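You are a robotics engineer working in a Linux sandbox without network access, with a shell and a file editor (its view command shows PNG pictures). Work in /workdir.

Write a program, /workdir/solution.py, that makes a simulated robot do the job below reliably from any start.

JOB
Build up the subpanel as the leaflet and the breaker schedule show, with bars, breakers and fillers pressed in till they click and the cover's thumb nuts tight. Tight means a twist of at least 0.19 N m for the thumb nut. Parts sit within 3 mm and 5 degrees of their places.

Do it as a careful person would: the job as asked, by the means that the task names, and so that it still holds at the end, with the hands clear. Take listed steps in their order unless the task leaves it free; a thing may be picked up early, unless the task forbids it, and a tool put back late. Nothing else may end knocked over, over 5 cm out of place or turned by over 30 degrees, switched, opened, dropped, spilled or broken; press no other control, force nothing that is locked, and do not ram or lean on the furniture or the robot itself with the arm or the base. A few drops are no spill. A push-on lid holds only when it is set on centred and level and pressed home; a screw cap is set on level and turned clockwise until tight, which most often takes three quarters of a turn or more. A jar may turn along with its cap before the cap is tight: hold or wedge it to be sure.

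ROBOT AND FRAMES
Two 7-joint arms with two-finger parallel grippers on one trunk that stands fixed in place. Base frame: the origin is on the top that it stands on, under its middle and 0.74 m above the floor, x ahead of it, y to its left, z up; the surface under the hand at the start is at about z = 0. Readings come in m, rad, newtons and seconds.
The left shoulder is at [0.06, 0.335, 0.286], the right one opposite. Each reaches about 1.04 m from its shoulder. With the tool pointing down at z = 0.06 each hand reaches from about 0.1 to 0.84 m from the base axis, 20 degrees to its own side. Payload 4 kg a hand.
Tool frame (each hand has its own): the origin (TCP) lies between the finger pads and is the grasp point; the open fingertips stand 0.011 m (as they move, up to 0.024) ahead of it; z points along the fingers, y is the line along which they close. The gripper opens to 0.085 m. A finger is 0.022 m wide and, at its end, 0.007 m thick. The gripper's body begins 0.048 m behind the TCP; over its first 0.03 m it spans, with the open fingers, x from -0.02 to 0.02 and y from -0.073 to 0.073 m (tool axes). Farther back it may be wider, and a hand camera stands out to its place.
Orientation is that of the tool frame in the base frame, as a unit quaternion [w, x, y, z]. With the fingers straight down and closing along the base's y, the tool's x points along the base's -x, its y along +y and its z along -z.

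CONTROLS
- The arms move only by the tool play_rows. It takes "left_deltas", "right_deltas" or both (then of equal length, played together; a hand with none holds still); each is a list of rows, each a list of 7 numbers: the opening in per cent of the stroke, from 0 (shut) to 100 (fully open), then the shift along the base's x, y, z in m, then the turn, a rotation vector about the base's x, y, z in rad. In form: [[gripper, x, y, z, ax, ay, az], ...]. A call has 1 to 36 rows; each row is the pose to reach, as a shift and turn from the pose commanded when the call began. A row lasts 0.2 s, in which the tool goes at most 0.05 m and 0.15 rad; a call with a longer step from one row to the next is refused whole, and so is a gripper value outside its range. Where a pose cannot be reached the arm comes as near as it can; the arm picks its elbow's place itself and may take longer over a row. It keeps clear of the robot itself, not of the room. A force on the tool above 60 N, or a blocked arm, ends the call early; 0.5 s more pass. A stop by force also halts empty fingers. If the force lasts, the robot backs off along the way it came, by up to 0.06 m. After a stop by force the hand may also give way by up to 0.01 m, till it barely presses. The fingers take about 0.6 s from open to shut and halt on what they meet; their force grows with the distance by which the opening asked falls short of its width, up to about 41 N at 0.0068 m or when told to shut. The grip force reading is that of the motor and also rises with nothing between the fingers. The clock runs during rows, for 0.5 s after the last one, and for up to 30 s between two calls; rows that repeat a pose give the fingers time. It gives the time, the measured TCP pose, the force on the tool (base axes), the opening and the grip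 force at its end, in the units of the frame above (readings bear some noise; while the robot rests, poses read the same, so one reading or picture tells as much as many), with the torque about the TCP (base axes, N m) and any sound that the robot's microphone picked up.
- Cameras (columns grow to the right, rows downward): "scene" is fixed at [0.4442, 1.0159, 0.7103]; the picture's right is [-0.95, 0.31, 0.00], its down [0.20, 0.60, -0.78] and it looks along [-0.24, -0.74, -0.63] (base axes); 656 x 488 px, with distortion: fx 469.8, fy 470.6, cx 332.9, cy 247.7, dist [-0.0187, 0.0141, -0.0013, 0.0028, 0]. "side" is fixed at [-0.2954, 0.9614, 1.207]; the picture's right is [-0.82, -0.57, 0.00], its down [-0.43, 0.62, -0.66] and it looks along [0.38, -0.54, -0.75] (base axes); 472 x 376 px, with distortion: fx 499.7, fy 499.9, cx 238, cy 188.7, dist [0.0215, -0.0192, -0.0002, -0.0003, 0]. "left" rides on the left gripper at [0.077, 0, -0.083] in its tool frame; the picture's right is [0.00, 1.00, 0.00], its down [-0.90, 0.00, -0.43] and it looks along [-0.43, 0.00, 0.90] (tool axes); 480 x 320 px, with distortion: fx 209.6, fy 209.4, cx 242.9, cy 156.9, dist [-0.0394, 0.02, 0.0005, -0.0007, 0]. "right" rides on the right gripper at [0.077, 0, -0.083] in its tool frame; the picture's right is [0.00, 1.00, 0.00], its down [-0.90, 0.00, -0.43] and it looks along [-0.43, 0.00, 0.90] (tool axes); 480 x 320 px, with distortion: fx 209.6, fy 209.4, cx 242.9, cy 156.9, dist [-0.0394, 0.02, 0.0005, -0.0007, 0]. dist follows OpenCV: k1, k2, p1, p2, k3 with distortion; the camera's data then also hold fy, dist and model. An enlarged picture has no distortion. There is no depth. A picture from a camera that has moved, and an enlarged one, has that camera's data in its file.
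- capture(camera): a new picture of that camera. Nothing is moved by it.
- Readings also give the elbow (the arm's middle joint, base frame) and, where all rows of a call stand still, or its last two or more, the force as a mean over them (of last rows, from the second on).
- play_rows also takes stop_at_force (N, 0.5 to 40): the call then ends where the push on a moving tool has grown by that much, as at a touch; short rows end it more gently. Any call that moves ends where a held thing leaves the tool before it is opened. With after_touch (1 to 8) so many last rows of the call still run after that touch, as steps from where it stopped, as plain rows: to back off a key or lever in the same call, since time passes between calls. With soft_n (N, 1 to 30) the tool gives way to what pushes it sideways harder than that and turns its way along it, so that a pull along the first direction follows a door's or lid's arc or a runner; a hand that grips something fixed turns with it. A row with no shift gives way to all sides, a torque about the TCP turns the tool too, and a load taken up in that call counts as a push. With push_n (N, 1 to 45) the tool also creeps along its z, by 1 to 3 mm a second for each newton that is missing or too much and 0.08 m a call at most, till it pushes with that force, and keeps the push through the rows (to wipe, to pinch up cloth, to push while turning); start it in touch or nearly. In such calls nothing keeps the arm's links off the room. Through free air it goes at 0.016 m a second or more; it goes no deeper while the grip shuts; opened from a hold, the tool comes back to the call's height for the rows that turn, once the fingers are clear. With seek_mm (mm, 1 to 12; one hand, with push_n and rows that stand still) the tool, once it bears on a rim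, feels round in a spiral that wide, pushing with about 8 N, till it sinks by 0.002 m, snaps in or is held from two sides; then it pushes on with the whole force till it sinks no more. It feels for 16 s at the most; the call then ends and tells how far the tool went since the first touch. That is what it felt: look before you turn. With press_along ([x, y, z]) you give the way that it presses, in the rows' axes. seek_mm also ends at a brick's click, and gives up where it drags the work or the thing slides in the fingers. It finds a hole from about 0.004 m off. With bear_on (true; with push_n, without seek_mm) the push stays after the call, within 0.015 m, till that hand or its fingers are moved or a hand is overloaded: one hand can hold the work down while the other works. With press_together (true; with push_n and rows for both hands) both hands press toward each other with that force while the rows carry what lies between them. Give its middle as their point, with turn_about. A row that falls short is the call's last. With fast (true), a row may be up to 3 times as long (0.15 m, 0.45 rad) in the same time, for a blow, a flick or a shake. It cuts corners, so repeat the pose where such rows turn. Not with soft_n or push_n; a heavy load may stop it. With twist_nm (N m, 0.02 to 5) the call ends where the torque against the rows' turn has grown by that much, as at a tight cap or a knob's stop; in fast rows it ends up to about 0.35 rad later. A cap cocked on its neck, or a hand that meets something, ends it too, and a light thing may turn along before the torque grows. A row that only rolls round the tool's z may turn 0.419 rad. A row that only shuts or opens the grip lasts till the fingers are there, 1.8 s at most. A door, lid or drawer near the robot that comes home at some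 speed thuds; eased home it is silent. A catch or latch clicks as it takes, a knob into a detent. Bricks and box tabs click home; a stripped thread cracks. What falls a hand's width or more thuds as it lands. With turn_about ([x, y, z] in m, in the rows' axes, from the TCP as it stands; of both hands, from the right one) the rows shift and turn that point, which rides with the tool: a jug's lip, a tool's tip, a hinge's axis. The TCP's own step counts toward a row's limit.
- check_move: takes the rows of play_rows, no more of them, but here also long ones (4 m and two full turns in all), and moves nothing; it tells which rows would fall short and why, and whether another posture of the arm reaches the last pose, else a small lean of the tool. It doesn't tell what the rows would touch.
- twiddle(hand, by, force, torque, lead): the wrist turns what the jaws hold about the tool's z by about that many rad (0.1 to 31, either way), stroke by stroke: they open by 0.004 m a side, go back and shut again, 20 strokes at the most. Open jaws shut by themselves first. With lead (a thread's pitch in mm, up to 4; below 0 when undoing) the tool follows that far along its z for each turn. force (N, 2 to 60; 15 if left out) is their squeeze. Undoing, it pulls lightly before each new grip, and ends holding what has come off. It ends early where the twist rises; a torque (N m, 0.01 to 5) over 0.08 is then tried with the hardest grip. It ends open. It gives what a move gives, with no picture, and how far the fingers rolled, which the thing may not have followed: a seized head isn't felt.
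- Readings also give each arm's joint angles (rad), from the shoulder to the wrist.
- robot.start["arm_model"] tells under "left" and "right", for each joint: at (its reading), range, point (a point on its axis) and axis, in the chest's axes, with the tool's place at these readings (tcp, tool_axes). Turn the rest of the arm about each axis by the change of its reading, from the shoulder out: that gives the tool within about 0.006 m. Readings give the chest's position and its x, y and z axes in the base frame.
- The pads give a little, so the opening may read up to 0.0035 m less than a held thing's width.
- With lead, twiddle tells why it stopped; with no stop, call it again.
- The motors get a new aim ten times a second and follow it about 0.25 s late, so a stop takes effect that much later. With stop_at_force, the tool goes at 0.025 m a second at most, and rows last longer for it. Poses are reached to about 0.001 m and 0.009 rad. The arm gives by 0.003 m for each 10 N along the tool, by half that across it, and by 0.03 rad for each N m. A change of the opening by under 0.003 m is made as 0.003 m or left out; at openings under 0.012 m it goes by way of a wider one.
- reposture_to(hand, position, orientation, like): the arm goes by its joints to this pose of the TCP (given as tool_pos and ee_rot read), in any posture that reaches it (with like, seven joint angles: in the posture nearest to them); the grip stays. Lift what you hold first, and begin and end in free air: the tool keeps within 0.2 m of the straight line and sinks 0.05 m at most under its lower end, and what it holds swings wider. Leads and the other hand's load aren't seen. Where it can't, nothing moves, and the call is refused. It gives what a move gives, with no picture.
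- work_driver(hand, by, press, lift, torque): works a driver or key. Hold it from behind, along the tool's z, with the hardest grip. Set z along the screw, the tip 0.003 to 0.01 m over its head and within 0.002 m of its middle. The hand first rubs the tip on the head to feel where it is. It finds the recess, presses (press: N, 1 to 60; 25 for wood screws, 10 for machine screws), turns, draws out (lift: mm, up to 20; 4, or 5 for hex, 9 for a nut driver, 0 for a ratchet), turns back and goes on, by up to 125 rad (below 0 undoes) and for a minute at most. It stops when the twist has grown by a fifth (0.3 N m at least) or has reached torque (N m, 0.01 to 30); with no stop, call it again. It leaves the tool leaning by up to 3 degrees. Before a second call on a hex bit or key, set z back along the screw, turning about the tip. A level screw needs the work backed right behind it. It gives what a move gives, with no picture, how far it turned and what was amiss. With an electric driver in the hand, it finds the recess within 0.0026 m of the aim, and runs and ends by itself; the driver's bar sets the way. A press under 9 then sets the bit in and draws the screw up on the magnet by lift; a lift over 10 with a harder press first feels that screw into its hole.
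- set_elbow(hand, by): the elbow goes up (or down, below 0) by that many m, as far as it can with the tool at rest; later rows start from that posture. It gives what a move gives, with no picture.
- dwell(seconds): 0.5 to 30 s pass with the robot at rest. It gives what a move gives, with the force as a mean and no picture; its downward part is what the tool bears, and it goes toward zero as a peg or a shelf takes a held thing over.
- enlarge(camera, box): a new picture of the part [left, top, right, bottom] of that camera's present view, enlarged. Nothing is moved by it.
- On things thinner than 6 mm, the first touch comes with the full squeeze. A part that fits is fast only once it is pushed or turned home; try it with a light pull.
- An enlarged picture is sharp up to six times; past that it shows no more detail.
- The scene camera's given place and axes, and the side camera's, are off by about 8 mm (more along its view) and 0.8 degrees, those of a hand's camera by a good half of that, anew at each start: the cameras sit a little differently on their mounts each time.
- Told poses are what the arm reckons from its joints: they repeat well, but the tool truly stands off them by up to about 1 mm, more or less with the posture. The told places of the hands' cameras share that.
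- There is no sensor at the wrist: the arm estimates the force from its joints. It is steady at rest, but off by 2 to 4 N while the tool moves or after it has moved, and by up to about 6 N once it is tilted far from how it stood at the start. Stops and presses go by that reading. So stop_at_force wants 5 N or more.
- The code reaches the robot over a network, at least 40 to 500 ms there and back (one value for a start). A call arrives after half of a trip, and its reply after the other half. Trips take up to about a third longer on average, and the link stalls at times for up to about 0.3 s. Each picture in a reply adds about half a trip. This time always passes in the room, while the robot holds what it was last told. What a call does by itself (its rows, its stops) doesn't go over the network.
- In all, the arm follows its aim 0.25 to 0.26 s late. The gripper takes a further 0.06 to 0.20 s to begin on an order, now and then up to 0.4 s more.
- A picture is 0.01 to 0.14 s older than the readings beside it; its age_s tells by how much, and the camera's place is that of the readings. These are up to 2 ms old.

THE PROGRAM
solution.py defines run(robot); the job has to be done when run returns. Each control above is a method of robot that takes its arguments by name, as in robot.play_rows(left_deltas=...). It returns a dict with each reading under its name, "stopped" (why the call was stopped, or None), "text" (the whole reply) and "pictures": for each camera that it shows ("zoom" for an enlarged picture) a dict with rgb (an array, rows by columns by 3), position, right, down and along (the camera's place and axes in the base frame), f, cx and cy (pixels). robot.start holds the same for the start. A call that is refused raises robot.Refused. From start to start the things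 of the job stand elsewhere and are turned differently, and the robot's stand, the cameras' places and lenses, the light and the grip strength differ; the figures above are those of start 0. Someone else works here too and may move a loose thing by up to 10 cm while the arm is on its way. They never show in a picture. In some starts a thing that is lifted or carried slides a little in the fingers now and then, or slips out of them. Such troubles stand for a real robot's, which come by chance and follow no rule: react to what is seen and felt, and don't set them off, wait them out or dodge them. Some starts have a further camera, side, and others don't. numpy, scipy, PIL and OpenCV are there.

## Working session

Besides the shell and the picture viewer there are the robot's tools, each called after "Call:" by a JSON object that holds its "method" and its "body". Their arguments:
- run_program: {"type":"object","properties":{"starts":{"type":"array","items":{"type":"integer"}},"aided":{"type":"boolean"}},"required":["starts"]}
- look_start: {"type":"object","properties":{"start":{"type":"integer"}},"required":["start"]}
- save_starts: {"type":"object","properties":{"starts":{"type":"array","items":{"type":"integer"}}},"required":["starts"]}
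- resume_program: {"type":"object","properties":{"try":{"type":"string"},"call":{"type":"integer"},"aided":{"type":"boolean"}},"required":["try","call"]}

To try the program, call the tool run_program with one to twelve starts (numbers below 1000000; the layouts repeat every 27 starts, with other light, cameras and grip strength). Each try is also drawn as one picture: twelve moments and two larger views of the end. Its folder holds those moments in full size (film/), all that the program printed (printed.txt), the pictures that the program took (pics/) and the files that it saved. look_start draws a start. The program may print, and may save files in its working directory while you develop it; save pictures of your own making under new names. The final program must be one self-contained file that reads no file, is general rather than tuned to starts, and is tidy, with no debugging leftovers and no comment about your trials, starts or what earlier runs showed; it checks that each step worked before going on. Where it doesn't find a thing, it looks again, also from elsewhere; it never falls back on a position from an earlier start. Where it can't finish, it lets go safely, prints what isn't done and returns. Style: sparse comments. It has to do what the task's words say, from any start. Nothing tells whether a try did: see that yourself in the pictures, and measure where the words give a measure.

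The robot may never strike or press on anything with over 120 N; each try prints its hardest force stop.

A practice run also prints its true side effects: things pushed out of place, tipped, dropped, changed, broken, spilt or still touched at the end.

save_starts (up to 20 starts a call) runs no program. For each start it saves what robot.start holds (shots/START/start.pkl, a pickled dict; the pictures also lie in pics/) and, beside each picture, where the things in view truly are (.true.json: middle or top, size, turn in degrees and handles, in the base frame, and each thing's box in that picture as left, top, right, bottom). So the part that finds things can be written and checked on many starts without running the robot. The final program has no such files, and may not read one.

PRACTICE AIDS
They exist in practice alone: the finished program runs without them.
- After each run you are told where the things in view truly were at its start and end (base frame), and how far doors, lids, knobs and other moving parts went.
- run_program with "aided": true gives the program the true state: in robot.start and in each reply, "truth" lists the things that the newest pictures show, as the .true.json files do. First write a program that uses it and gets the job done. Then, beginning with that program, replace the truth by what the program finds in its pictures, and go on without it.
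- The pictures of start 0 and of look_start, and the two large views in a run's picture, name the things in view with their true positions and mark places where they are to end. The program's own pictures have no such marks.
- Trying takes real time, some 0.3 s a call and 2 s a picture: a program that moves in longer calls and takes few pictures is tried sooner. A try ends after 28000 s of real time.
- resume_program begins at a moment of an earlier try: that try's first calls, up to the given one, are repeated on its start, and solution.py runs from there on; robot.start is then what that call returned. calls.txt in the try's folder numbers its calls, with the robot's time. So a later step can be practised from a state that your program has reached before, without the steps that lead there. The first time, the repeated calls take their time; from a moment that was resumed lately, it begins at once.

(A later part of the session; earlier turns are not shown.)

```bash
cd /workdir; cat parts/00_head* parts/10_shapes* parts/15_view*
```

```text
"""Builds up the subpanel: entries and bars, both breaker rows, cover, fillers and thumb nuts.

The hand cameras map the table and fit shape models to what they see. A part that cannot go
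straight to its place is first stood upright or moved, the bars by way of the other hand.
Poses are 4 x 4 matrices in metres; the shapes are written in millimetres.
"""
import copy
import itertools
import math
from collections import Counter, namedtuple
from functools import cached_property, lru_cache, reduce

import cv2
import numpy as np
from scipy.ndimage import maximum_filter1d
from scipy.optimize import least_squares
from scipy.spatial import ConvexHull
from scipy.spatial.transform import Rotation

MM = 0.001
DEG = np.pi / 180
X, Y, Z = np.eye(3)


class Trouble(Exception):
    """A step did not come out as expected; place tells where to look again."""

    def __init__(self, what, place=None):
        super().__init__(what)
        self.place = place


# ---------------------------------------------------------------- poses

def turn(vector):
    """The rotation matrix of a rotation vector."""
    x, y, z = map(float, vector)
    angle = math.hypot(x, y, z) + 1e-12
    s, c = math.sin(angle) / angle, (1 - math.cos(angle)) / angle ** 2
    return np.array([[1 - c * (y * y + z * z), c * x * y - s * z, c * x * z + s * y],
                     [c * x * y + s * z, 1 - c * (x * x + z * z), c * y * z - s * x],
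                     [c * x * z - s * y, c * y * z + s * x, 1 - c * (x * x + y * y)]])


def turn_of(R):
    if np.trace(R) < -0.99:
        return Rotation.from_matrix(R).as_rotvec()
    sine = np.array([R[2, 1] - R[1, 2], R[0, 2] - R[2, 0], R[1, 0] - R[0, 1]]) / 2
    size = math.hypot(*sine) + 1e-12
    return sine * math.atan2(size, (np.trace(R) - 1) / 2) / size


def pose(R=np.eye(3), p=(0, 0, 0)):
    T = np.eye(4)
    T[:3, :3], T[:3, 3] = R, p
    return T


def inverse(T):
    return pose(T[:3, :3].T, -T[:3, :3].T @ T[:3, 3])


def apply(T, points):
    return points @ T[:3, :3].T + T[:3, 3]


def shifted(T, by):
    return pose(T[:3, :3], T[:3, 3] + by)


def raised(T, level):
    return shifted(T, max(0, level - T[2, 3]) * Z)


def nudged(T, step, centre):
    """T after a shift step[:3] and a turn step[3:] about centre."""
    R = turn(step[3:])
    return pose(R @ T[:3, :3], centre + R @ (T[:3, 3] - centre) + step[:3])


def step_between(A, B):
    return np.concatenate([B[:3, 3] - A[:3, 3], turn_of(B[:3, :3] @ A[:3, :3].T)])


def unit(v):
    return v / np.linalg.norm(v, axis=-1, keepdims=True)


def wrap(angle):
    return (angle + np.pi) % (2 * np.pi) - np.pi


def heading(angle):
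    return np.array([np.cos(angle), np.sin(angle), 0])


def frame(y, z):
    return np.stack([np.cross(y, z), y, z], 1)


# ---------------------------------------------------------------- shapes

def loft(levels, x=0, y=0, sides=4):
    """Corners of a convex solid with a (z, half x, half y) outline at each level."""
    angles = (np.arange(sides) + 0.5) * 2 * np.pi / sides
    ring = np.c_[np.cos(angles), np.sin(angles)] * (np.sqrt(2) if sides == 4 else 1)
    return np.vstack([np.c_[ring * (a, b) + (x, y), np.full(sides, z)] for z, a, b in levels])


def block(xs, ys, zs):
    return np.array(list(itertools.product(xs, ys, zs)), float)


def drum(radius, z0, z1, x=0, y=0, sides=24):
    return loft([(z0, radius, radius), (z1, radius, radius)], x, y, sides)


def ball(points):
    """Middle and radius of a ball round the points."""
    points = points.T.copy()
    middle = (points.min(1) + points.max(1)) / 2
    return np.append(middle, math.sqrt(((points - middle[:, None]) ** 2).sum(0).max()))


class Shape:
    """A union of convex solids, with points along its edges."""

    def __init__(self, solids, spacing=2.0, most=100):
        self.solids = [solid * MM for solid in solids]
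        self.corners = np.vstack(self.solids)
        self.centre, self.radius = ball(self.corners)[:3], ball(self.corners)[3]
        self.balls = np.array([ball(solid) for solid in self.solids])
        self.planes, samples = [], []
        for solid in self.solids:
            hull = ConvexHull(solid)
            self.planes.append(np.unique(hull.equations.round(6), axis=0))
            for i, neighbours in enumerate(hull.neighbors):
                for k, j in enumerate(neighbours):
                    n1, n2 = hull.equations[[i, j], :3]
                    if i < j and n1 @ n2 < 0.9999:
                        a, b = solid[np.delete(hull.simplices[i], k)]
                        count = int(np.clip(np.linalg.norm(b - a) / (spacing * MM), 1, most))
                        samples += [(a + (b - a) * (m + 0.5) / count, unit(b - a), n1, n2)
                                    for m in range(count)]
        samples = np.array(samples)
        point, _, n1, n2 = samples.transpose(1, 0, 2)
        left, right, out = (self.contains(point + 0.15 * MM * v + 0.002 * MM * (n1 + n2))
                            for v in (n1 - n2, n2 - n1, n1 + n2))
        seam = ((left ^ right) & ~out) | (left & right)
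        self.points, self.tangents, self.n1, self.n2 = samples[~seam].transpose(1, 0, 2)
        self.sharp = (self.n1 * self.n2).sum(1) < 0.5

    def joined(self, other, T):
        """This shape with another one fixed to it at T."""
        both, R = copy.copy(self), T[:3, :3]
        both.planes = self.planes + [planes @ inverse(T) for planes in other.planes]
        both.solids = self.solids + [apply(T, solid) for solid in other.solids]
        both.balls = np.array([ball(solid) for solid in both.solids])
        both.points = np.vstack([self.points, apply(T, other.points)])
        both.sharp = np.r_[self.sharp, other.sharp]
        for name in ('tangents', 'n1', 'n2'):
            setattr(both, name, np.vstack([getattr(self, name), getattr(other, name) @ R.T]))
        return both

    def depths(self, points, eye=None):
        """For each solid near the points or their lines to eye: its faces, and how far outside them the points lie."""
        if len(points):
            around = ball(points)
            offsets, way = self.balls[:, :3] - around[:3], np.zeros(3) if eye is None else eye - around[:3]
            offsets -= np.clip(offsets @ way / (way @ way + 1e-12), 0, 1)[:, None] * way
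            columns = np.vstack([points.T, np.ones(len(points))])
            for k in np.flatnonzero(np.linalg.norm(offsets, axis=1) < self.balls[:, 3] + around[3] + 3 * MM):
                yield self.planes[k], self.planes[k] @ columns

    def contains(self, points, margin=0.0):
        inside = np.zeros(len(points), bool)
        for _, depth in self.depths(points):
            inside |= depth.max(0) < margin
        return inside

    def hides(self, points, eye, margin=-0.05 * MM):
        """Which points are hidden from eye by this shape, grown by margin."""
        hidden = np.zeros(len(points), bool)
        for planes, depth in self.depths(points, eye):
            eye_depth = planes[:, :3] @ eye + (planes[:, 3] - margin + 1e-12)
            meet, facing = (margin - depth) / eye_depth[:, None], eye_depth > 0
            hidden |= meet[~facing].max(0, initial=0) < meet[facing].min(0, initial=np.inf)
        return hidden

    def visible_edges(self, eye):
        """Indices of the edge points seen from eye, and which of them lie on an outline."""
        sight = eye - self.points
        front1, front2 = (sight * self.n1).sum(1) > 0, (sight * self.n2).sum(1) > 0
        seen = np.flatnonzero((front1 ^ front2) | (front1 & front2 & self.sharp))
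        seen = seen[~self.hides(self.points[seen], eye)]
        return seen, (front1 ^ front2)[seen]


PITCH, ROW, STUD, HOLDER, NOTCH, RIM = 25.4, 39, 121, 97.9, 50, 61
STRIPS = [((slot - 2.5) * PITCH, y) for y in (-ROW, ROW) for slot in range(6)]


def breaker_solids(poles):
    wide = (poles - 1) * PITCH / 2
    half = 12.4 + wide
    feet = [loft([(0, 9.3, 32.7), (1.8, 11.1, 34.5), (6.01, 11.1, 34.5)], x)
            for x in sorted({-wide, wide})]
    body = loft([(6, half, 38), (43.8, half, 38), (45, half - 1.2, 36.8)])
    nose = loft([(44.99, half, 20), (58, half, 20), (60, half - 2, 18)])
    toggle = block((-4.5 - wide, 4.5 + wide), (-3.9, 3.9), (59.99, 70.7))
    return feet + [body, nose, toggle]


def entry_solids():
    cheeks = [np.vstack([block((-18, 18), (4.1 * s, 6.6 * s), [0]),
                         block((-19, 19), (2.05 * s, 6.6 * s), (4, 33.7))]) for s in (-1, 1)]
    return cheeks + [block((-15, 15), (-2.06, 2.06), (6, 33.7))]


def cover_solids():
    plate = [block((77.1 * s, 132.5 * s), (-105, 105), (0, 3)) for s in (-1, 1)]
    plate += [block((-77.11, 77.11), ys, (0, 3)) for ys in ((-105, -60), (-18, 18), (60, 105))]
    holes = [drum(3.8, 2.99, 3.2, STUD * s, sides=12) for s in (-1, 1)]
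    knob = loft([(2.99, 12, 12), (29, 12, 12), (31, 10, 10)], sides=24)
    return plate + holes + [block((-58, 58), (-99.8, -66.1), (2.99, 3.2)), knob]


def box_solids():
    solids = [block((-132.4, 132.4), (-104.9, 104.9), (0, 3)),
              block((-132.4, 132.4), (-104.9, -102), (2.99, RIM)),
              block((-132.4, 132.4), (102, 104.9), (2.99, 33)),
              block((-34.5, 34.5), (102, 104.9), (32.99, RIM)),
              block((-79.5, 79.5), (-80, 80), (2.99, 14.9)),
              block((-74.61, 74.61), (-4.1, 4.1), (14.89, 20))]
    for s in (-1, 1):
        solids += [block((129.5 * s, 132.4 * s), (-102.01, 102.01), (2.99, RIM)),
                   block((65.5 * s, 132.4 * s), (102, 104.9), (32.99, RIM)),
                   block((114 * s, 129.51 * s), (-8, 8), (49, RIM)),
                   block((-79.5, 79.5), (73.9 * s, 80 * s), (14.89, 20)),
                   block((74.6 * s, 79.5 * s), (-73.91, 73.91), (14.89, 20)),
                   block((88.5 * s, 107.3 * s), (-52.4, 52.4), (2.99, 9)),
                   drum(3, RIM - 0.01, 75, STUD * s, sides=12)]
    return solids + [block((x - 4, x + 4), (y - 16, y + 16), (14.89, 15.2)) for x, y in STRIPS]


BOX = Shape(box_solids(), 4)
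PAN = Shape([block((-79.5, 79.5), (-80, 80), (3, 21))], 50)
SHAPES = {
    'single': Shape(breaker_solids(1)),
    'double': Shape(breaker_solids(2)),
    'bar': Shape([loft([(0, 5.5, 48.5), (1.5, 7, 50), (16, 7, 50)]),
                  block((-4, 4), (-46, 46), (15.99, 23.5))], 1, 26),
    'entry': Shape(entry_solids(), 1),
    'filler': Shape([loft([(0, 10, 18), (2.3, 12.3, 20.3), (5.81, 12.3, 20.3)]),
                     block((-12.3, 12.3), (-23.6, 23.6), (5.8, 8.7)),
                     block((-3.9, 3.9), (-14.5, 14.5), (8.69, 22.1))], 1),
    'nut': Shape([drum(8, 0, 5.01), drum(12.7, 5, 15, sides=48), drum(3.2, -0.1, 15.2)], 1),
    'cover': Shape(cover_solids(), 3),
}


def tip_reach(opening):
    """How far the fingertips stand ahead of the TCP."""
    return np.sqrt(0.05715 ** 2 - (opening / 2 - 0.0057) ** 2) - 0.0329


def finger_solids(opening_mm):
    inner, tip = opening_mm / 2, tip_reach(opening_mm * MM) / MM
    crank_y, crank_z = np.interp(opening_mm, (0, 85), (56, 63)), np.interp(opening_mm, (0, 85), (-62, -86))
    solids = []
    for s in (-1, 1):
        knuckle = block((-13.5, 13.5), s * (inner + np.array([19, 31])), (tip - 56, tip - 44.5))
        crank = block((-17, 17), (s * (crank_y - 6), s * (crank_y + 7)), (crank_z - 7, crank_z + 5))
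        root = block((-13.5, 13.5), (s * inner, s * (inner + 14)), (tip - 50, tip - 37.5))
        solids += [block((-11, 11), (s * inner, s * (inner + 7)), (tip - 37.5, tip)),
                   block((-7.5, 7.5), (s * (inner + 7), s * (inner + 13)), (tip - 40, tip - 6.5)),
                   np.vstack([root, knuckle]), np.vstack([knuckle, crank]),
                   np.vstack([root, block((-19.5, 19.5), (s * 6, s * 20), (-82, -72))])]
    return solids


@lru_cache(None)
def finger_shape(opening_mm):
    return Shape(finger_solids(opening_mm), 50)


@lru_cache(None)
def hand_shape(opening_mm):
    palm = np.vstack([block((-12, 12), (-22, 22), [-48]), block((-20, 20), (-42, 42), (-80, -100))])
    camera = np.vstack([block([66], (-15, 15), [-96]), block((86, 97), (-15, 15), [-88]),
                        block((38, 97), (-15, 15), [-122])])
    return Shape([palm, camera, drum(39, -310, -100, sides=10), block((-53, -28), (-20, 20), (-118, -83)),
                  block((30, 80), (-46, 46), (-166, -140))] + finger_solids(opening_mm), 6)
# ---------------------------------------------------------------- pictures

# Edge images are kept as whole numbers, with so many to a grey level.
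FINE = 64


def ramp(value, low, high):
    return np.clip((value - low) / (high - low), 0, 1)


def disc(radius):
    return cv2.getStructuringElement(cv2.MORPH_ELLIPSE, (2 * radius + 1,) * 2)


def sample(image, uv):
    uv = uv.astype(np.float32)
    if uv.size == 0:
        return np.zeros(uv.shape[:-1] + image.shape[2:])
    values = cv2.remap(image, uv.reshape(len(uv), -1, 2), None, cv2.INTER_LINEAR, None, cv2.BORDER_REPLICATE)
    return values.reshape(uv.shape[:-1] + image.shape[2:])


class View:
    """An enlarged picture of a hand camera. Warmth, the log of red over blue, tells wood from parts."""

    def __init__(self, picture, arm):
        self.arm, self.tool, self.opening = arm, arm.tool, arm.opening
        u, _, v = np.linalg.svd(np.stack([picture[axis] for axis in ('right', 'down', 'along')], 1))
        self.told = pose(u @ v, picture['position'])
        self.focal, self.middle = picture['f'], np.array([picture['cx'], picture['cy']])
        self.rgb, rgb = picture['rgb'], picture['rgb'].astype(np.float32)
        self.size = np.array(rgb.shape[1::-1])
        tint = np.log((rgb[..., :1] + 10) / (rgb[..., 2:] + 10))
        levels = cv2.GaussianBlur(np.dstack([16 * np.sqrt(rgb + 4), 60 * tint]), (0, 0), 0.8)
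        self.edge_image = (FINE * levels).astype(np.int16)

    @property
    def camera(self):
        return self.told @ self.arm.camera_error

    def tones(self):
        """Brightness, warmth and greenness of each pixel."""
        logs = cv2.log(cv2.GaussianBlur(self.rgb.astype(np.float32), (0, 0), 1) + 3)
        return cv2.transform(logs, np.array([[1 / 3, 1 / 3, 1 / 3], [1, 0, -1], [-0.5, 1, -0.5]]))

    @cached_property
    def foreground(self):
        brightness, warmth, greenness = cv2.split(self.tones() - self.arm.wood)
        dark = ramp(-brightness, 0.3, 0.8)
        mask = np.maximum.reduce([ramp(0.1 * dark - warmth, 0.14, 0.26), ramp(warmth, 0.28, 0.42),
                                  ramp(np.abs(greenness), 0.08, 0.14)]).astype(np.float32)
        return cv2.morphologyEx(mask, cv2.MORPH_CLOSE, np.ones((3, 3)))

    def slopes(self, radius):
        """How well an edge across each of eight directions is borne out within radius of each pixel."""
        du, dv = (cv2.Sobel(self.edge_image, cv2.CV_32F, *order) / (8 * FINE) for order in ((1, 0), (0, 1)))
        maps = [ramp(np.linalg.norm(du * np.cos(a) + dv * np.sin(a), axis=2), 2, 12)
                for a in np.arange(8, dtype=np.float32) * np.pi / 8]
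        return np.array([cv2.GaussianBlur(cv2.dilate(image, disc(int(radius))), (0, 0), 1 + 0.4 * radius)
                         for image in maps])

    def project(self, points):
        local = apply(inverse(self.camera), points)
        return self.middle + self.focal * local[..., :2] / np.maximum(local[..., 2:], 0.005)

    def shows(self, points, border=3):
        uv = self.project(points)
        return ((uv > border) & (uv < self.size - border - 1)).all(-1)

    def on_plane(self, image, height, outside):
        """The image as it lies on the level plane at that height."""
        lens = np.array([[self.focal, 0, self.middle[0]], [0, self.focal, self.middle[1]], [0, 0, 1]])
        cells = np.array([[0, CELL, TABLE.low[0]], [CELL, 0, TABLE.low[1]], [0, 0, height], [0, 0, 1]])
        matrix = lens @ inverse(self.camera)[:3] @ cells
        return cv2.warpPerspective(image, matrix, TABLE.shape[::-1], None, cv2.INTER_LINEAR | cv2.WARP_INVERSE_MAP,
                                   cv2.BORDER_CONSTANT, outside)

    def silhouette(self, things, grow):
        mask = np.zeros(self.size[::-1], np.uint8)
        for shape, T in things:
            if self.shows(apply(T, shape.corners), -20).any():
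                for solid in shape.solids:
                    outline = cv2.convexHull(np.round(self.project(apply(T, solid))).astype(np.int32))
                    cv2.fillConvexPoly(mask, outline, 1)
        return cv2.dilate(mask, disc(grow)) > 0

    def in_sight(self, points, blockers):
        keep = self.shows(points)
        for other, place in [(finger_shape(round(self.opening / MM)), self.tool), *blockers]:
            local = inverse(place)
            keep[keep] = ~other.hides(apply(local, points[keep]), apply(local, self.camera[:3, 3]), 0.7 * MM)
        return keep

    def open_edges(self, shape, T, blockers=()):
        """Indices of the shape's edge points in plain sight, and which of them lie on an outline."""
        seen, outline = shape.visible_edges(apply(inverse(T), self.camera[:3, 3]))
        keep = self.in_sight(apply(T, shape.points[seen]), blockers)
        return seen[keep], outline[keep]

    def normals(self, points, tangents):
        uv = self.project(points)
        along = unit(self.project(points + 0.1 * MM * tangents) - uv + 1e-9)
        return uv, along[:, ::-1] * (1, -1)

    def nearest_edges(self, uv, normals, radius):
        """How far along each normal the picture's best edge lies, and how strong it is."""
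        steps = np.arange(-radius - 1, radius + 1.01, 0.5)
        line, across = uv[:, None] + steps[:, None] * normals[:, None], normals[:, None, ::-1] * (1, -1)
        profile = np.mean([sample(self.edge_image, line + k * across) for k in (-1.5, 0, 1.5)], 0) / FINE
        slope = np.linalg.norm(profile[:, 2:] - profile[:, :-2], axis=2)
        before, here, after, steps = slope[:, :-2], slope[:, 1:-1], slope[:, 2:], steps[2:-2]
        merit = np.where((here >= before) & (here > after), here * np.exp(-(steps / radius) ** 2), 0)
        best = np.arange(len(uv)), merit.argmax(1)
        curve = np.minimum(before[best] - 2 * here[best] + after[best], -1e-6)
        offsets = steps[best[1]] + np.clip(0.25 * (before[best] - after[best]) / curve, -0.5, 0.5)
        return offsets, np.where(merit[best] > 0, here[best], 0)


# support is the share of the shape's edges that the pictures bear out; evidence grows with their length.
Fit = namedtuple('Fit', 'pose support evidence information')


def fit(shape, T, views, spread, search, axes=np.eye(3), blockers=(), lead=0):
    """Moves the shape from T onto the pictures' edges.

    spread tells how far T may be off along and about the axes, search how far away edges are looked for.
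    """
    basis = np.kron(np.eye(2), axes)
    prior = basis @ np.diag(np.asarray(spread, float) ** -2) @ basis.T
    first, matches, information = T @ pose(p=shape.centre), np.zeros(1), prior
    T = shifted(T, lead)
    for k, share in enumerate((1, 0.7, 0.45, 0.25, 0.12, 0.05, 0.05)):
        if k in (0, 3):
            seen = [(view, *view.open_edges(shape, T, blockers)) for view in views]
            seen = [entry for entry in seen if len(entry[1]) > 5]
        if not seen:
            break
        centre, terms = apply(T, shape.centre), []
        for view, indices, outline in seen:
            points = apply(T, shape.points[indices])
            uv, normals = view.normals(points, shape.tangents[indices] @ T[:3, :3].T)
            local = apply(inverse(view.camera), points)
            pixel = local[:, 2].mean() / view.focal
            radius, blur = max(2, round(share * search / pixel)), max(0.8, 0.25 * MM / pixel)
            offsets, strength = view.nearest_edges(uv, normals, radius)
            rate = np.c_[normals, -(normals * local[:, :2]).sum(1) / local[:, 2]] * view.focal / local[:, 2:]
            rate = rate @ view.camera[:3, :3].T
            weight = ramp(strength, 2.5, 10) * np.where(outline, 1, 0.6) * min(1, 40 / len(uv)) / blur ** 2
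            terms.append(np.c_[rate, np.cross(points - centre, rate), offsets, weight, strength,
                               np.tile([max(0.3 * radius, 0.75 * blur), blur], (len(uv), 1))])
        terms = np.vstack(terms)
        rates, (offsets, weight, strength, scale, blur) = terms[:, :6], terms[:, 6:].T
        drift, step = step_between(first, T @ pose(p=shape.centre)), np.zeros(6)
        for _ in range(5):
            weighted = rates.T * weight / (1 + ((offsets - rates @ step) / scale) ** 2)
            information = weighted @ rates + prior
            step = np.linalg.solve(information, weighted @ offsets - prior @ drift)
        T = nudged(T, step, centre)
        matches = (np.abs(offsets - rates @ step) < blur) * ramp(strength, 2, 5)
    return Fit(T, float(matches.mean()), (matches - 0.3).sum(), information)


def likeliest(expected, *others):
    """The expected fit, unless another one is clearly better."""
    best = max(others, key=lambda found: found.evidence)
    return best if best.evidence > 1.1 * expected.evidence + 10 else expected


def search_fit(shape, T, view, spread, reach, blockers=()):
    """A fit for when T may be off by up to reach: it is begun from the best shifts in the picture."""
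    indices, _ = view.open_edges(shape, T, blockers)
    uv, normals = view.normals(apply(T, shape.points[indices]), shape.tangents[indices] @ T[:3, :3].T)
    directions = np.round(np.arctan2(normals[:, 1], normals[:, 0]) * 8 / np.pi).astype(int) % 8
    pixel = abs(apply(inverse(view.camera), apply(T, shape.centre))[2]) / view.focal
    steps = np.linspace(-reach, reach, 25) / pixel
    shifts = np.stack(np.meshgrid(steps, steps), -1)
    u, v = np.moveaxis(np.clip(np.round(uv + shifts[:, :, None]).astype(int), 0, view.size - 1), -1, 0)
    scores = view.slopes(min(6, 0.3 * (steps[1] - steps[0])))[directions, v, u].sum(2)
    peaks = scores == cv2.dilate(scores, np.ones((3, 3)))
    moves = shifts[peaks][np.argsort(-scores[peaks])[:3]] * pixel @ view.camera[:3, :2].T
    return max((fit(shape, T, [view], spread, 0.003, blockers=blockers, lead=move) for move in moves),
               key=lambda found: found.evidence)


def refit(shape, T, view, near, far, reach, blockers=()):
    """A fit with the spread near, unless one with the spread far is clearly better."""
    close = fit(shape, T, [view], near, 0.002, blockers=blockers)
    return close if close.support > 0.85 else likeliest(close, search_fit(shape, T, view, far, reach, blockers))


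def outline_match(shape, T, views, blockers=()):
    """Near 1 where the shape's outline parts foreground from wood. Low down, a part may mirror the wood."""
    terms = []
    for view in views:
        indices, outline = view.open_edges(shape, T, blockers)
        indices, eye = indices[outline], view.camera[:3, 3]
        points = apply(T, shape.points[indices])
        out = unit(np.cross(shape.tangents[indices] @ T[:3, :3].T, points - eye))
        out *= np.sign((out * ((shape.n1 + shape.n2)[indices] @ T[:3, :3].T)).sum(1))[:, None]
        inset = np.maximum(2 * MM, 3 * np.linalg.norm(points - eye, axis=1, keepdims=True) / view.focal)
        within, beyond = points - inset * out, points + 2.5 * MM * out
        tests = [(beyond, shape, T)] + [(p, *blocker) for p in (within, beyond) for blocker in blockers]
        free = ~np.any([other.hides(apply(inverse(place), eye + 1.5 * (p - eye)), apply(inverse(place), eye))
                        for p, other, place in tests], 0)
        inside, outside = (sample(view.foreground, view.project(p[free])) for p in (within, beyond))
        terms.append(np.maximum(inside, 0.6 * ramp(points[free, 2], 0.006, 0.002)) - outside)
    terms = np.concatenate(terms + [[]])
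    return terms.sum() / (len(terms) + 5)


def tone(views, shape, T, ranges, blockers):
    """Brightness, warmth and greenness against the wood's, of the faces of a block of the shape (mm)."""
    low, high = np.array(ranges, float).T * MM
    spots = np.array(list(itertools.product((0.3, 0.4, 0.6, 0.7), repeat=3)))
    values, weights = [], []
    for (view, tones), axis, side in itertools.product([(view, view.tones()) for view in views], range(3), (0, 1)):
        points = low + (high - low) * np.unique(np.where(np.arange(3) == axis, side, spots), axis=0)
        normal, eye = np.eye(3)[axis] * (2 * side - 1), apply(inverse(T), view.camera[:3, 3])
        points = points[~shape.hides(points + 0.5 * MM * normal, eye) & view.in_sight(apply(T, points), blockers)]
        facing, uv = unit(eye - low) @ normal, view.project(apply(T, points))
        if facing > 0.3 and len(points):
            values.append(np.median(sample(tones, uv), 0) - view.arm.wood)
            weights.append(len(points) * facing ** 2 * (1.3 + T[2, :3] @ normal) ** 2)
    return np.average(values, 0, weights) if values else np.full(3, np.nan)


def wood_tone(views):
    pixels = np.vstack([view.tones()[::4, ::4].reshape(-1, 3) for view in views])
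    return np.median(pixels[pixels[:, 1] > np.percentile(pixels[:, 1], 8) + 0.3], 0)
```

```bash
cd /workdir; cat parts/16_find* parts/20_arm*
```

```text
# ---------------------------------------------------------------- finding things

CELL = 0.002
CERTAIN, SURE, FAIR, LIKELY = 1.55, 1.35, 1.17, 0.9
# Brightness of the body, warmth and greenness of the toggle.
BREAKERS = {'single': {'10 A breaker': (0.5, 0.5, 0.2), '15 A breaker': (0.1, -1, -0.1),
                       '20 A breaker': (-0.8, -0.38, -0.05)},
            'double': {'30 A breaker': (0.1, -0.38, -0.05), '60 A breaker': (-0.8, 0.5, -0.4)}}
KINDS = {'cable entry': 'entry', 'neutral bar': 'bar', 'ground bar': 'bar', 'cover': 'cover', 'filler': 'filler',
         'thumb nut': 'nut', **{name: kind for kind in BREAKERS for name in BREAKERS[kind]}}


class Grid:
    """Square cells on the table; rows run along x and columns along y."""

    def __init__(self, low, high):
        self.low = np.array(low[:2], float)
        self.shape = tuple(int(n) for n in np.round((np.array(high[:2]) - self.low) / CELL) + 1)

    def cells(self, points):
        return tuple(np.minimum(np.maximum((points[..., k] - self.low[k]) / CELL + 0.5, 0), size - 1).astype(int)
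                     for k, size in enumerate(self.shape))

    def point(self, row, column):
        return np.r_[self.low + CELL * np.array([row, column]), 0]

    def paint(self, solids, value=1, image=None):
        image = np.zeros(self.shape, np.uint8) if image is None else image
        for solid in solids:
            outline = cv2.convexHull(np.round(16 * (solid[:, 1::-1] - self.low[::-1]) / CELL).astype(np.int32))
            cv2.fillConvexPoly(image, outline, float(value), shift=4)
        return image


TABLE = Grid((-0.14, -1.2), (0.8, 0.8))
Rest = namedtuple('Rest', 'kind up height')
USUAL_RESTS = [Rest('cover', Z, 0.003), Rest('double', X, 0.05), Rest('double', Z, 0.045),
               Rest('single', X, 0.0248), Rest('single', Z, 0.045), Rest('bar', X, 0.011), Rest('bar', Z, 0.016),
               Rest('entry', Z, 0.0337), Rest('filler', Z, 0.0087), Rest('nut', Z, 0.015)]
ODD_RESTS = [Rest('entry', Y, 0.0132), Rest('entry', X, 0.038), Rest('double', Y, 0.076), Rest('single', Y, 0.076),
             Rest('nut', X, 0.02), Rest('filler', unit(X - 0.583 * Z), 0.015), Rest('filler', unit(Y - 0.625 * Z), 0.03)]


def resting(kind, up, place=(0, 0), yaw=0.0):
    """The pose of a part on the table with its own direction up pointing upward and its middle over place."""
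    R = turn(yaw * Z) @ frame(unit(Y - up * up[1]) if abs(up[1]) < 0.9 else Z, up).T
    shape = SHAPES[kind]
    return pose(R, np.r_[np.asarray(place)[:2] - (R @ shape.centre)[:2], -(shape.corners @ R[2]).min()])


def stencil(solids, height, rim):
    """Offsets in cells of points on the solids that reach height, and of points in a rim around them all."""
    half = int(np.abs(np.vstack(solids)[:, :2]).max() / CELL) + rim + 2
    grid = Grid((-half * CELL,) * 2, (half * CELL,) * 2)
    whole, top = (grid.paint(s for s in solids if s[:, 2].max() > level) for level in (-1, height - 2 * MM))
    zones = cv2.erode(top, disc(1)), cv2.dilate(whole, disc(rim)) - whole
    return [np.random.default_rng(0).permutation(np.argwhere(zone))[:200] - half for zone in zones]


def best_matches(inside, outside, stencils, where, least):
    """(score, row, column, stencil number) wherever a stencil covers inside well with its rim off outside."""
    everywhere, width = np.flatnonzero(where & (np.indices(where.shape).sum(0) % 2 == 0)), where.shape[1]
    hits = []
    for k, zones in enumerate(stencils):
        cells, (inner, rim) = everywhere, (zone @ (width, 1) for zone in zones)
        for count, doubt in ((8, 0.25), (32, 0.12), (200, 0)):
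            scores = (inside.take(inner[:count, None] + cells, mode='clip').mean(0)
                      - outside.take(rim[:count, None] + cells, mode='clip').mean(0))
            cells, scores = cells[scores > least - doubt], scores[scores > least - doubt]
        hits.append(np.c_[scores, cells // width, cells % width, np.full(len(cells), k)])
    hits = np.vstack(hits)
    matches = []
    while len(hits) and len(matches) < 200:
        best = hits[hits[:, 0].argmax()]
        matches.append((best[0], *best[1:].astype(int)))
        apart = np.abs(hits - best)
        hits = hits[(apart[:, 1:3].max(1) > 7) | (np.minimum(apart[:, 3], len(stencils) - apart[:, 3]) > 3)]
    return matches


def box_in(view, T, spread, reach):
    """The box as fitted in a view whose camera may also be off along its line of sight."""
    found = search_fit(BOX, T, view, spread, reach)
    for depth in (-0.012, 0.012) * (found.support < 0.7):
        found = likeliest(found, search_fit(BOX, shifted(T, depth * view.camera[:3, 2]), view, spread, reach))
    return found


def find_box(views):
    """The pose of the box but for a half turn, or None. It is known by its twelve copper strips."""
    copper = reduce(np.maximum, (view.on_plane(ramp(view.tones()[..., 1] - view.arm.wood[1], 0.1, 0.3), 0.015, 0)
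                                 for view in views))
    strips = [block((x - 5, x + 5), (y - 16, y + 16), [0]) * MM for x, y in STRIPS]
    yaws = np.arange(-180, 0, 5) * DEG
    stencils = [stencil([strip @ turn(yaw * Z).T for strip in strips], 0, 14) for yaw in yaws]
    for _, row, column, k in best_matches(copper, copper, stencils, cv2.blur(copper, (70, 70)) > 0.08, 0.25)[:4]:
        place = TABLE.point(row, column)
        nearest = sorted(views, key=lambda view: np.linalg.norm(view.project(place) - view.size / 2))[:3]
        for off, view in itertools.product(np.array([0, 3, -3, 6, -6, 9, -9]) * DEG, nearest):
            found = box_in(view, pose(turn((yaws[k] + off) * Z), place), (0.02, 0.02, 0.01, 0.02, 0.02, 0.1), 0.02)
            if found.support > 0.6:
                return pose(turn(turn_of(found.pose[:3, :3]) * Z), found.pose[:3, 3] * (1, 1, 0))


def footprints(things):
    return TABLE.paint(apply(T, shape.corners) for shape, T in things)


def candidates(views, rest, area, known):
    """(score, kind, pose) wherever the outline of a part in this rest matches the foreground."""
    kind, up, height = rest
    shape = SHAPES[kind]
    full = 360 if up[2] < 1 else 1 if kind == 'nut' else 180
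    yaws = np.arange(0, full, 4 if kind == 'cover' else 10) * DEG
    stencils = [stencil([apply(resting(kind, up, yaw=yaw), solid) for solid in shape.solids], height, 4)
                for yaw in yaws]
    top = np.nan_to_num(reduce(np.fmin, (view.on_plane(view.foreground, height, np.nan) for view in views)))
    top = ramp(top, 0.1, 0.6)
    solid = unknown = 1 - cv2.dilate(known, disc(3)).astype(np.float32)
    for view, z in itertools.product(views, np.linspace(0, height, int(height / 0.012) + 2)):
        solid = np.minimum(solid, view.on_plane(view.foreground, z, 1))
    around = cv2.blur(solid, (2 * int(1.3 * shape.radius / CELL) + 5,) * 2)
    where = (cv2.dilate(top, disc(1)) > 0.7) & (around < 0.75) & area & (known == 0)
    return [(score, kind, resting(kind, up, TABLE.point(row, column), yaws[k] + flip))
            for score, row, column, k in best_matches(top, 0.7 * solid + 0.3 * top * unknown, stencils, where, 0.5)
            for flip in (0, np.pi)[:1 + (kind == 'cover')]]


def neighbours(shape, T, things):
    return [(other, place) for other, place in things
            if np.linalg.norm(place[:3, 3] - T[:3, 3]) < other.radius + shape.radius + 0.03]


def on_table(kind, T):
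    """How far a resting part may be off along and about the axes; a flat nut's turn means nothing."""
    return 0.02, 0.02, 0.0004, 0.003, 0.003, 0.003 if kind == 'nut' and abs(T[2, 2]) > 0.9 else 0.5


def confirm(kind, T, views, others, name=None):
    """The part as fitted from T; a real one in plain sight scores over SURE."""
    shape = SHAPES[kind]
    near = [view for view in views if view.shows(apply(T, shape.corners)).mean() > 0.5]
    blockers = neighbours(shape, T, others)
    T, support, *_ = fit(shape, T, near, on_table(kind, T), 0.005, blockers=blockers)
    score = outline_match(shape, T, near, blockers) + support
    if name is None and score > LIKELY:
        name = name_of(kind, T, near, blockers)
    return Part(kind, name, T, score if name else 0)


def name_of(kind, T, views, blockers):
    """What the part is by its colours, or None where they rule it out."""
    shape = SHAPES[kind]
    if kind in BREAKERS:
        wide = PITCH / 2 * (kind == 'double')
        body = tone(views, shape, T, ((-12.4 - wide, 12.4 + wide), (-38, 38), (6, 45)), blockers)
        toggle = tone(views, shape, T, ((-4.5 - wide, 4.5 + wide), (-3.9, 3.9), (60, 70.7)), blockers)
        colours = np.r_[body[0], toggle[1:]]
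        return min(BREAKERS[kind], key=lambda name: np.nansum(((colours - BREAKERS[kind][name]) * (0.6, 1, 2)) ** 2))
    if kind == 'bar':
        brightness, _, greenness = tone(views, shape, T, ((-7, 7), (-50, 50), (1.5, 16)), blockers)
        return 'ground bar' if greenness > 0.12 else 'neutral bar' if brightness > -0.5 else None
    if kind == 'nut':
        _, warmth, greenness = tone(views, shape, T, ((-12, 12), (-12, 12), (5, 15)), blockers)
        return 'thumb nut' if warmth > 0.15 and greenness > 0.07 else None
    return {'entry': 'cable entry', 'filler': 'filler', 'cover': 'cover'}[kind]


class Part:
    def __init__(self, kind, name, T, score, fallen=False):
        self.kind, self.name, self.pose, self.score, self.shape = kind, name, T, score, SHAPES[kind]
        self.fallen = fallen

    @property
    def centre(self):
        return apply(self.pose, self.shape.centre)


def find_parts(views, rests, area, taken, wanted, credible, rounds=10):
    """The parts that the views show in the area, clear of the taken (shape, pose) pairs.

    wanted counts them by name; credible tells whether to believe in one that is not sure.
    """
    wanted, taken, known, found, doubtful = Counter(wanted), list(taken), footprints(taken), [], []

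    def is_open(kind, T):
        return (any(count > 0 and KINDS[name] == kind for name, count in wanted.items())
                and known[TABLE.cells(apply(T, SHAPES[kind].corners))].mean() < 0.2
                and not known[TABLE.cells(apply(T, SHAPES[kind].centre))])

    def fitted(place=(0, 0), within=np.inf):
        for k in np.flatnonzero(np.linalg.norm(places - place[:2], axis=1) < within):
            if untried[k] and is_open(*options[k][1:]):
                untried[k] = False
                yield confirm(*options[k][1:], views, taken)

    def is_wanted(part):
        return wanted[part.name] > 0 and is_open(part.kind, part.pose)

    def accept(part):
        if part.score < CERTAIN:
            rivals = filter(is_wanted, itertools.islice(fitted(part.centre, 0.03), 8))
            part = max([part, *rivals], key=lambda rival: rival.score)
        wanted[part.name] -= 1
        found.append(part)
        taken.append((part.shape, part.pose))
        TABLE.paint([apply(part.pose, part.shape.corners)], 1, known)

    kinds = {KINDS[name] for name in +wanted}
    options = sorted((entry for rest in rests if rest.kind in kinds for entry in candidates(views, rest, area, known)),
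                     key=lambda entry: -entry[0])
    places = np.reshape([apply(T, SHAPES[kind].centre)[:2] for _, kind, T in options], (-1, 2))
    untried, queue = np.ones(len(options), bool), fitted()
    for least in [FAIR] * (rounds - 1) + [LIKELY]:
        for part in filter(is_wanted, itertools.islice(queue, 40)):
            if part.score > CERTAIN:
                accept(part)
            elif part.score > SURE or credible(part):
                doubtful.append(part)
        for part in filter(is_wanted, sorted(doubtful, key=lambda part: -part.score)):
            if part.score > least:
                accept(part)
    return found
# ---------------------------------------------------------------- arms

STROKE = 0.085
CAMERA_MOUNT = pose(frame(np.array([-0.9027, 0, -0.4303]), np.array([-0.4303, 0, 0.9027])),
                    (0.0769, 0, -0.0828))
WIDE = (90, 0, 390, 200)
AIM = CAMERA_MOUNT[:3, :3] @ unit(np.array([0, -0.27, 1]))
JOINT_LOW = np.array([-2.1, -0.9, -1, 0.4, -3, -0.9, -2.9])
JOINT_HIGH = np.array([2.1, 1.6, 1, 2.55, 3, 1.98, 2.9])
INWARD_SWING = 1.72


def tool_axes(yaw, tilt=0.0, toward=0.0):
    """Fingers down with the camera on the side yaw, then leant by tilt with the wrist toward that heading."""
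    return turn(tilt * heading(toward + np.pi / 2)) @ frame(heading(yaw - np.pi / 2), -Z)


def viewpoint(target, R, distance):
    return pose(R, target - R @ (CAMERA_MOUNT[:3, 3] + distance * AIM))


class Arm:
    """One arm with its gripper and camera. It is planned for with the elbow straight up."""

    def __init__(self, robot, name, readings, sounds):
        self.robot, self.name, self.readings, self.sounds = robot, name, readings, sounds
        model = robot.start['arm_model'][name]
        chest = pose(np.array(robot.start['chest axes']).T, robot.start['chest position'])
        joints = apply(chest, np.array(model['point']))
        tcp = apply(chest, np.array(model['tcp']))
        self.shoulder = np.r_[joints[0, :2], joints[1, 2]]
        self.lengths = np.linalg.norm(np.diff([joints[1], joints[3], joints[5], tcp], axis=0), axis=1).tolist()
        self.side = np.sign(self.shoulder[1])
        sense = np.sign(model['axis'][0][2])
        self.senses = np.array([sense, 1, -sense, 1, -sense, 1, -sense])
        lens = robot.start['pictures'][name]
        self.focal, self.middle = lens['f'], np.array([lens['cx'], lens['cy']])
        self.camera_error, self.wood, self.box = np.eye(4), None, None
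        self.grip, self.parked, self.load = STROKE, False, None

    def read(self, name):
        return np.array(self.readings[f'{self.name}_{name}'], float)

    @property
    def tool(self):
        w, x, y, z = self.read('ee_rot')
        return pose(Rotation.from_quat([x, y, z, w]).as_matrix(), self.read('tool_pos'))

    @property
    def opening(self):
        return float(self.read('grip_width'))

    @property
    def joints(self):
        return self.read('joint angles') * self.senses

    def bend(self, p, z):
        """The first six joints for a TCP at p pointing along z, and the tool's axes with the wrist untwisted."""
        upper, fore, hand = self.lengths
        dx, dy, dz = (p - hand * z - self.shoulder).tolist()
        cosine = (dx * dx + dy * dy + dz * dz - upper ** 2 - fore ** 2) / (2 * upper * fore)
        elbow = math.acos(min(1, max(-1, cosine)))
        swing = math.atan2(dy, dx)
        lift = (math.atan2(math.hypot(dx, dy), dz)
                - math.atan2(fore * math.sin(elbow), upper + fore * math.cos(elbow)))
        forearm = turn((0, 0, swing)) @ turn((0, lift + elbow, 0))
        u = (z @ forearm).tolist()
        roll, pitch = math.atan2(u[1], u[0]), math.acos(min(1, max(-1, u[2])))
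        if abs(roll) > 1.9:
            roll, pitch = wrap(roll + np.pi), -pitch
        link = forearm @ turn((-pitch * math.sin(roll), pitch * math.cos(roll), 0)) * (-1, -1, 1)
        return [swing, lift, 0, elbow, roll, pitch], link

    def posture(self, T):
        angles, link = self.bend(T[:3, 3], T[:3, 2])
        x = T[:3, 0] @ link
        return np.array(angles + [wrap(math.atan2(x[1], x[0]) - angles[4])])

    def slack(self, T):
        """The least distance of a joint from its working range's end; below 0 is out of reach."""
        angles = self.posture(T)
        x, y, _ = T[:3, 3] - self.lengths[2] * T[:3, 2]
        from_other_arm = math.hypot(x - self.shoulder[0], y + self.shoulder[1])
        return min(*(angles - JOINT_LOW).tolist(), *((JOINT_HIGH - angles) * (1, 1, 1, 3, 1, 1, 1)).tolist(),
                   2 * (INWARD_SWING + self.side * angles[0]), 4 * (from_other_arm - 0.1))

    def arc(self, stops):
        """Poses through the stops that swing about the shoulder and keep the last joint in range."""
        wrists = np.array([T[:3, 3] - self.lengths[2] * T[:3, 2] - self.shoulder for T in stops])
        swings, radii = np.arctan2(wrists[:, 1], wrists[:, 0]), np.hypot(wrists[:, 0], wrists[:, 1])
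        nodes = np.c_[swings, radii, [T[2, 3] for T in stops], [T[:3, 2] for T in stops]]
        ahead = max(wrists[:, 0].max(), 0.3)
        first, last = (self.posture(T)[[4, 6]].sum() for T in (stops[0], stops[-1]))
        twist = self.joints[[4, 6]].sum()
        first = twist + wrap(first - twist)
        lengths = np.linalg.norm(np.diff(nodes, axis=0) * (0.5, 1, 1, 0.4, 0.4, 0.4), axis=1) + 1e-4
        marks = np.r_[0, np.cumsum(lengths)] / lengths.sum()
        path = []
        for t in np.linspace(0, 1, int(max(lengths.sum() / 0.025, abs(last - first) / 0.2)) + 2)[1:]:
            swing, radius, height, *z = (np.interp(t, marks, column) for column in nodes.T)
            z = unit(np.array(z))
            p = self.shoulder + min(radius, ahead / max(np.cos(swing), 0.01)) * heading(swing) + self.lengths[2] * z
            p[2] = height
            path.append(pose(self.bend(p, z)[1] @ turn((first + t * (last - first)) * Z), p))
        return path

    def call(self, control, **options):
        reply = getattr(self.robot, control)(**options)
        self.readings.update((key, value) for key, value in reply.items() if key.startswith(('left_', 'right_')))
        self.sounds.update((reply.get('heard') or '').replace(',', ' ').split())
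        return reply

    def rows(self, poses):
        tool, last, rows = self.tool, np.zeros(3), []
        for T in poses:
            step = step_between(tool, T)
            if np.linalg.norm(step[3:] - last) > np.pi:
                step[3:] -= 2 * np.pi * unit(step[3:])
            last = step[3:]
            rows.append([100 * self.grip / STROKE, *map(float, step)])
        return rows

    def spaced(self, path, pace):
        """The way from the present pose through path, cut into steps that fit a row."""
        limits = np.array([pace, min(0.14, pace * 4)])
        nodes = [self.tool] + list(path)
        steps = [step_between(A, B) for A, B in zip(nodes, nodes[1:])]
        costs = [max(1e-6, (np.linalg.norm(step.reshape(2, 3), axis=1) / limits).max()) for step in steps]
        marks = np.r_[0, np.cumsum(costs)]
        poses = []
        for mark in np.linspace(0, marks[-1], int(marks[-1]) + 2)[1:]:
            k = min(np.searchsorted(marks, mark) - 1, len(steps) - 1)
            poses.append(nudged(nodes[k], steps[k] * (mark - marks[k]) / costs[k], nodes[k][:3, 3]))
        return poses

    def can_follow(self, path):
        poses = self.spaced(path, 0.045)
        poses = poses[::-1][::len(poses) // 36 + 1][::-1]
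        try:
            reply = self.robot.check_move(**{f'{self.name}_deltas': self.rows(poses)})
        except self.robot.Refused:
            return False
        return 'fall short' not in reply['text']

    def follow(self, path, pace=0.04, rest=0, **options):
        """Plays the path, and gives the last reply; a stop ends it early."""
        self.parked = False
        poses = self.spaced(path, pace)
        poses += poses[-1:] * rest
        for first in range(0, len(poses), 36):
            reply = self.call('play_rows', **{f'{self.name}_deltas': self.rows(poses[first:first + 36])}, **options)
            if reply['stopped']:
                break
        return reply

    def set_grip(self, opening):
        self.grip = min(STROKE, max(0.0, opening))
        return self.call('play_rows', **{f'{self.name}_deltas': [[100 * self.grip / STROKE] + [0.0] * 6] * 2})

    def is_at(self, T, within=0.004):
        step = step_between(self.tool, T)
        return np.linalg.norm(step[:3]) < within and np.linalg.norm(step[3:]) < 8 * within

    def is_twisted(self):
        return (np.abs(wrap(self.joints - self.posture(self.tool))) > (1, 1, 1, 1, 2.2, 1.2, 4)).any()

    def reposture(self, T):
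        x, y, z, w = Rotation.from_matrix(T[:3, :3]).as_quat()
        try:
            self.call('reposture_to', hand=self.name, position=T[:3, 3].tolist(), orientation=[w, x, y, z],
                      like=(self.posture(T) * self.senses).tolist())
        except self.robot.Refused:
            pass

    def picture(self, box=WIDE):
        zoom = self.robot.enlarge(camera=self.name, box=[int(round(v)) for v in box])['pictures']['zoom']
        return View(zoom, self)

    def close_up(self, shape, T, margin):
        local = apply(inverse(self.tool @ CAMERA_MOUNT @ self.camera_error) @ T, shape.corners)
        uv = self.middle + self.focal * local[:, :2] / np.maximum(local[:, 2:], 0.02)
        uv = np.clip(uv, 0, (480, 320))
        size = np.ptp(uv, axis=0) + 2 * margin * self.focal / max(0.05, local[:, 2].mean())
        half = np.clip(max(size[0], 1.5 * size[1]), 96, 480) * np.array([1 / 2, 1 / 3])
        middle = np.clip((uv.min(0) + uv.max(0)) / 2, half, (480, 320) - half)
        return self.picture(np.r_[middle - half, middle + half])
```

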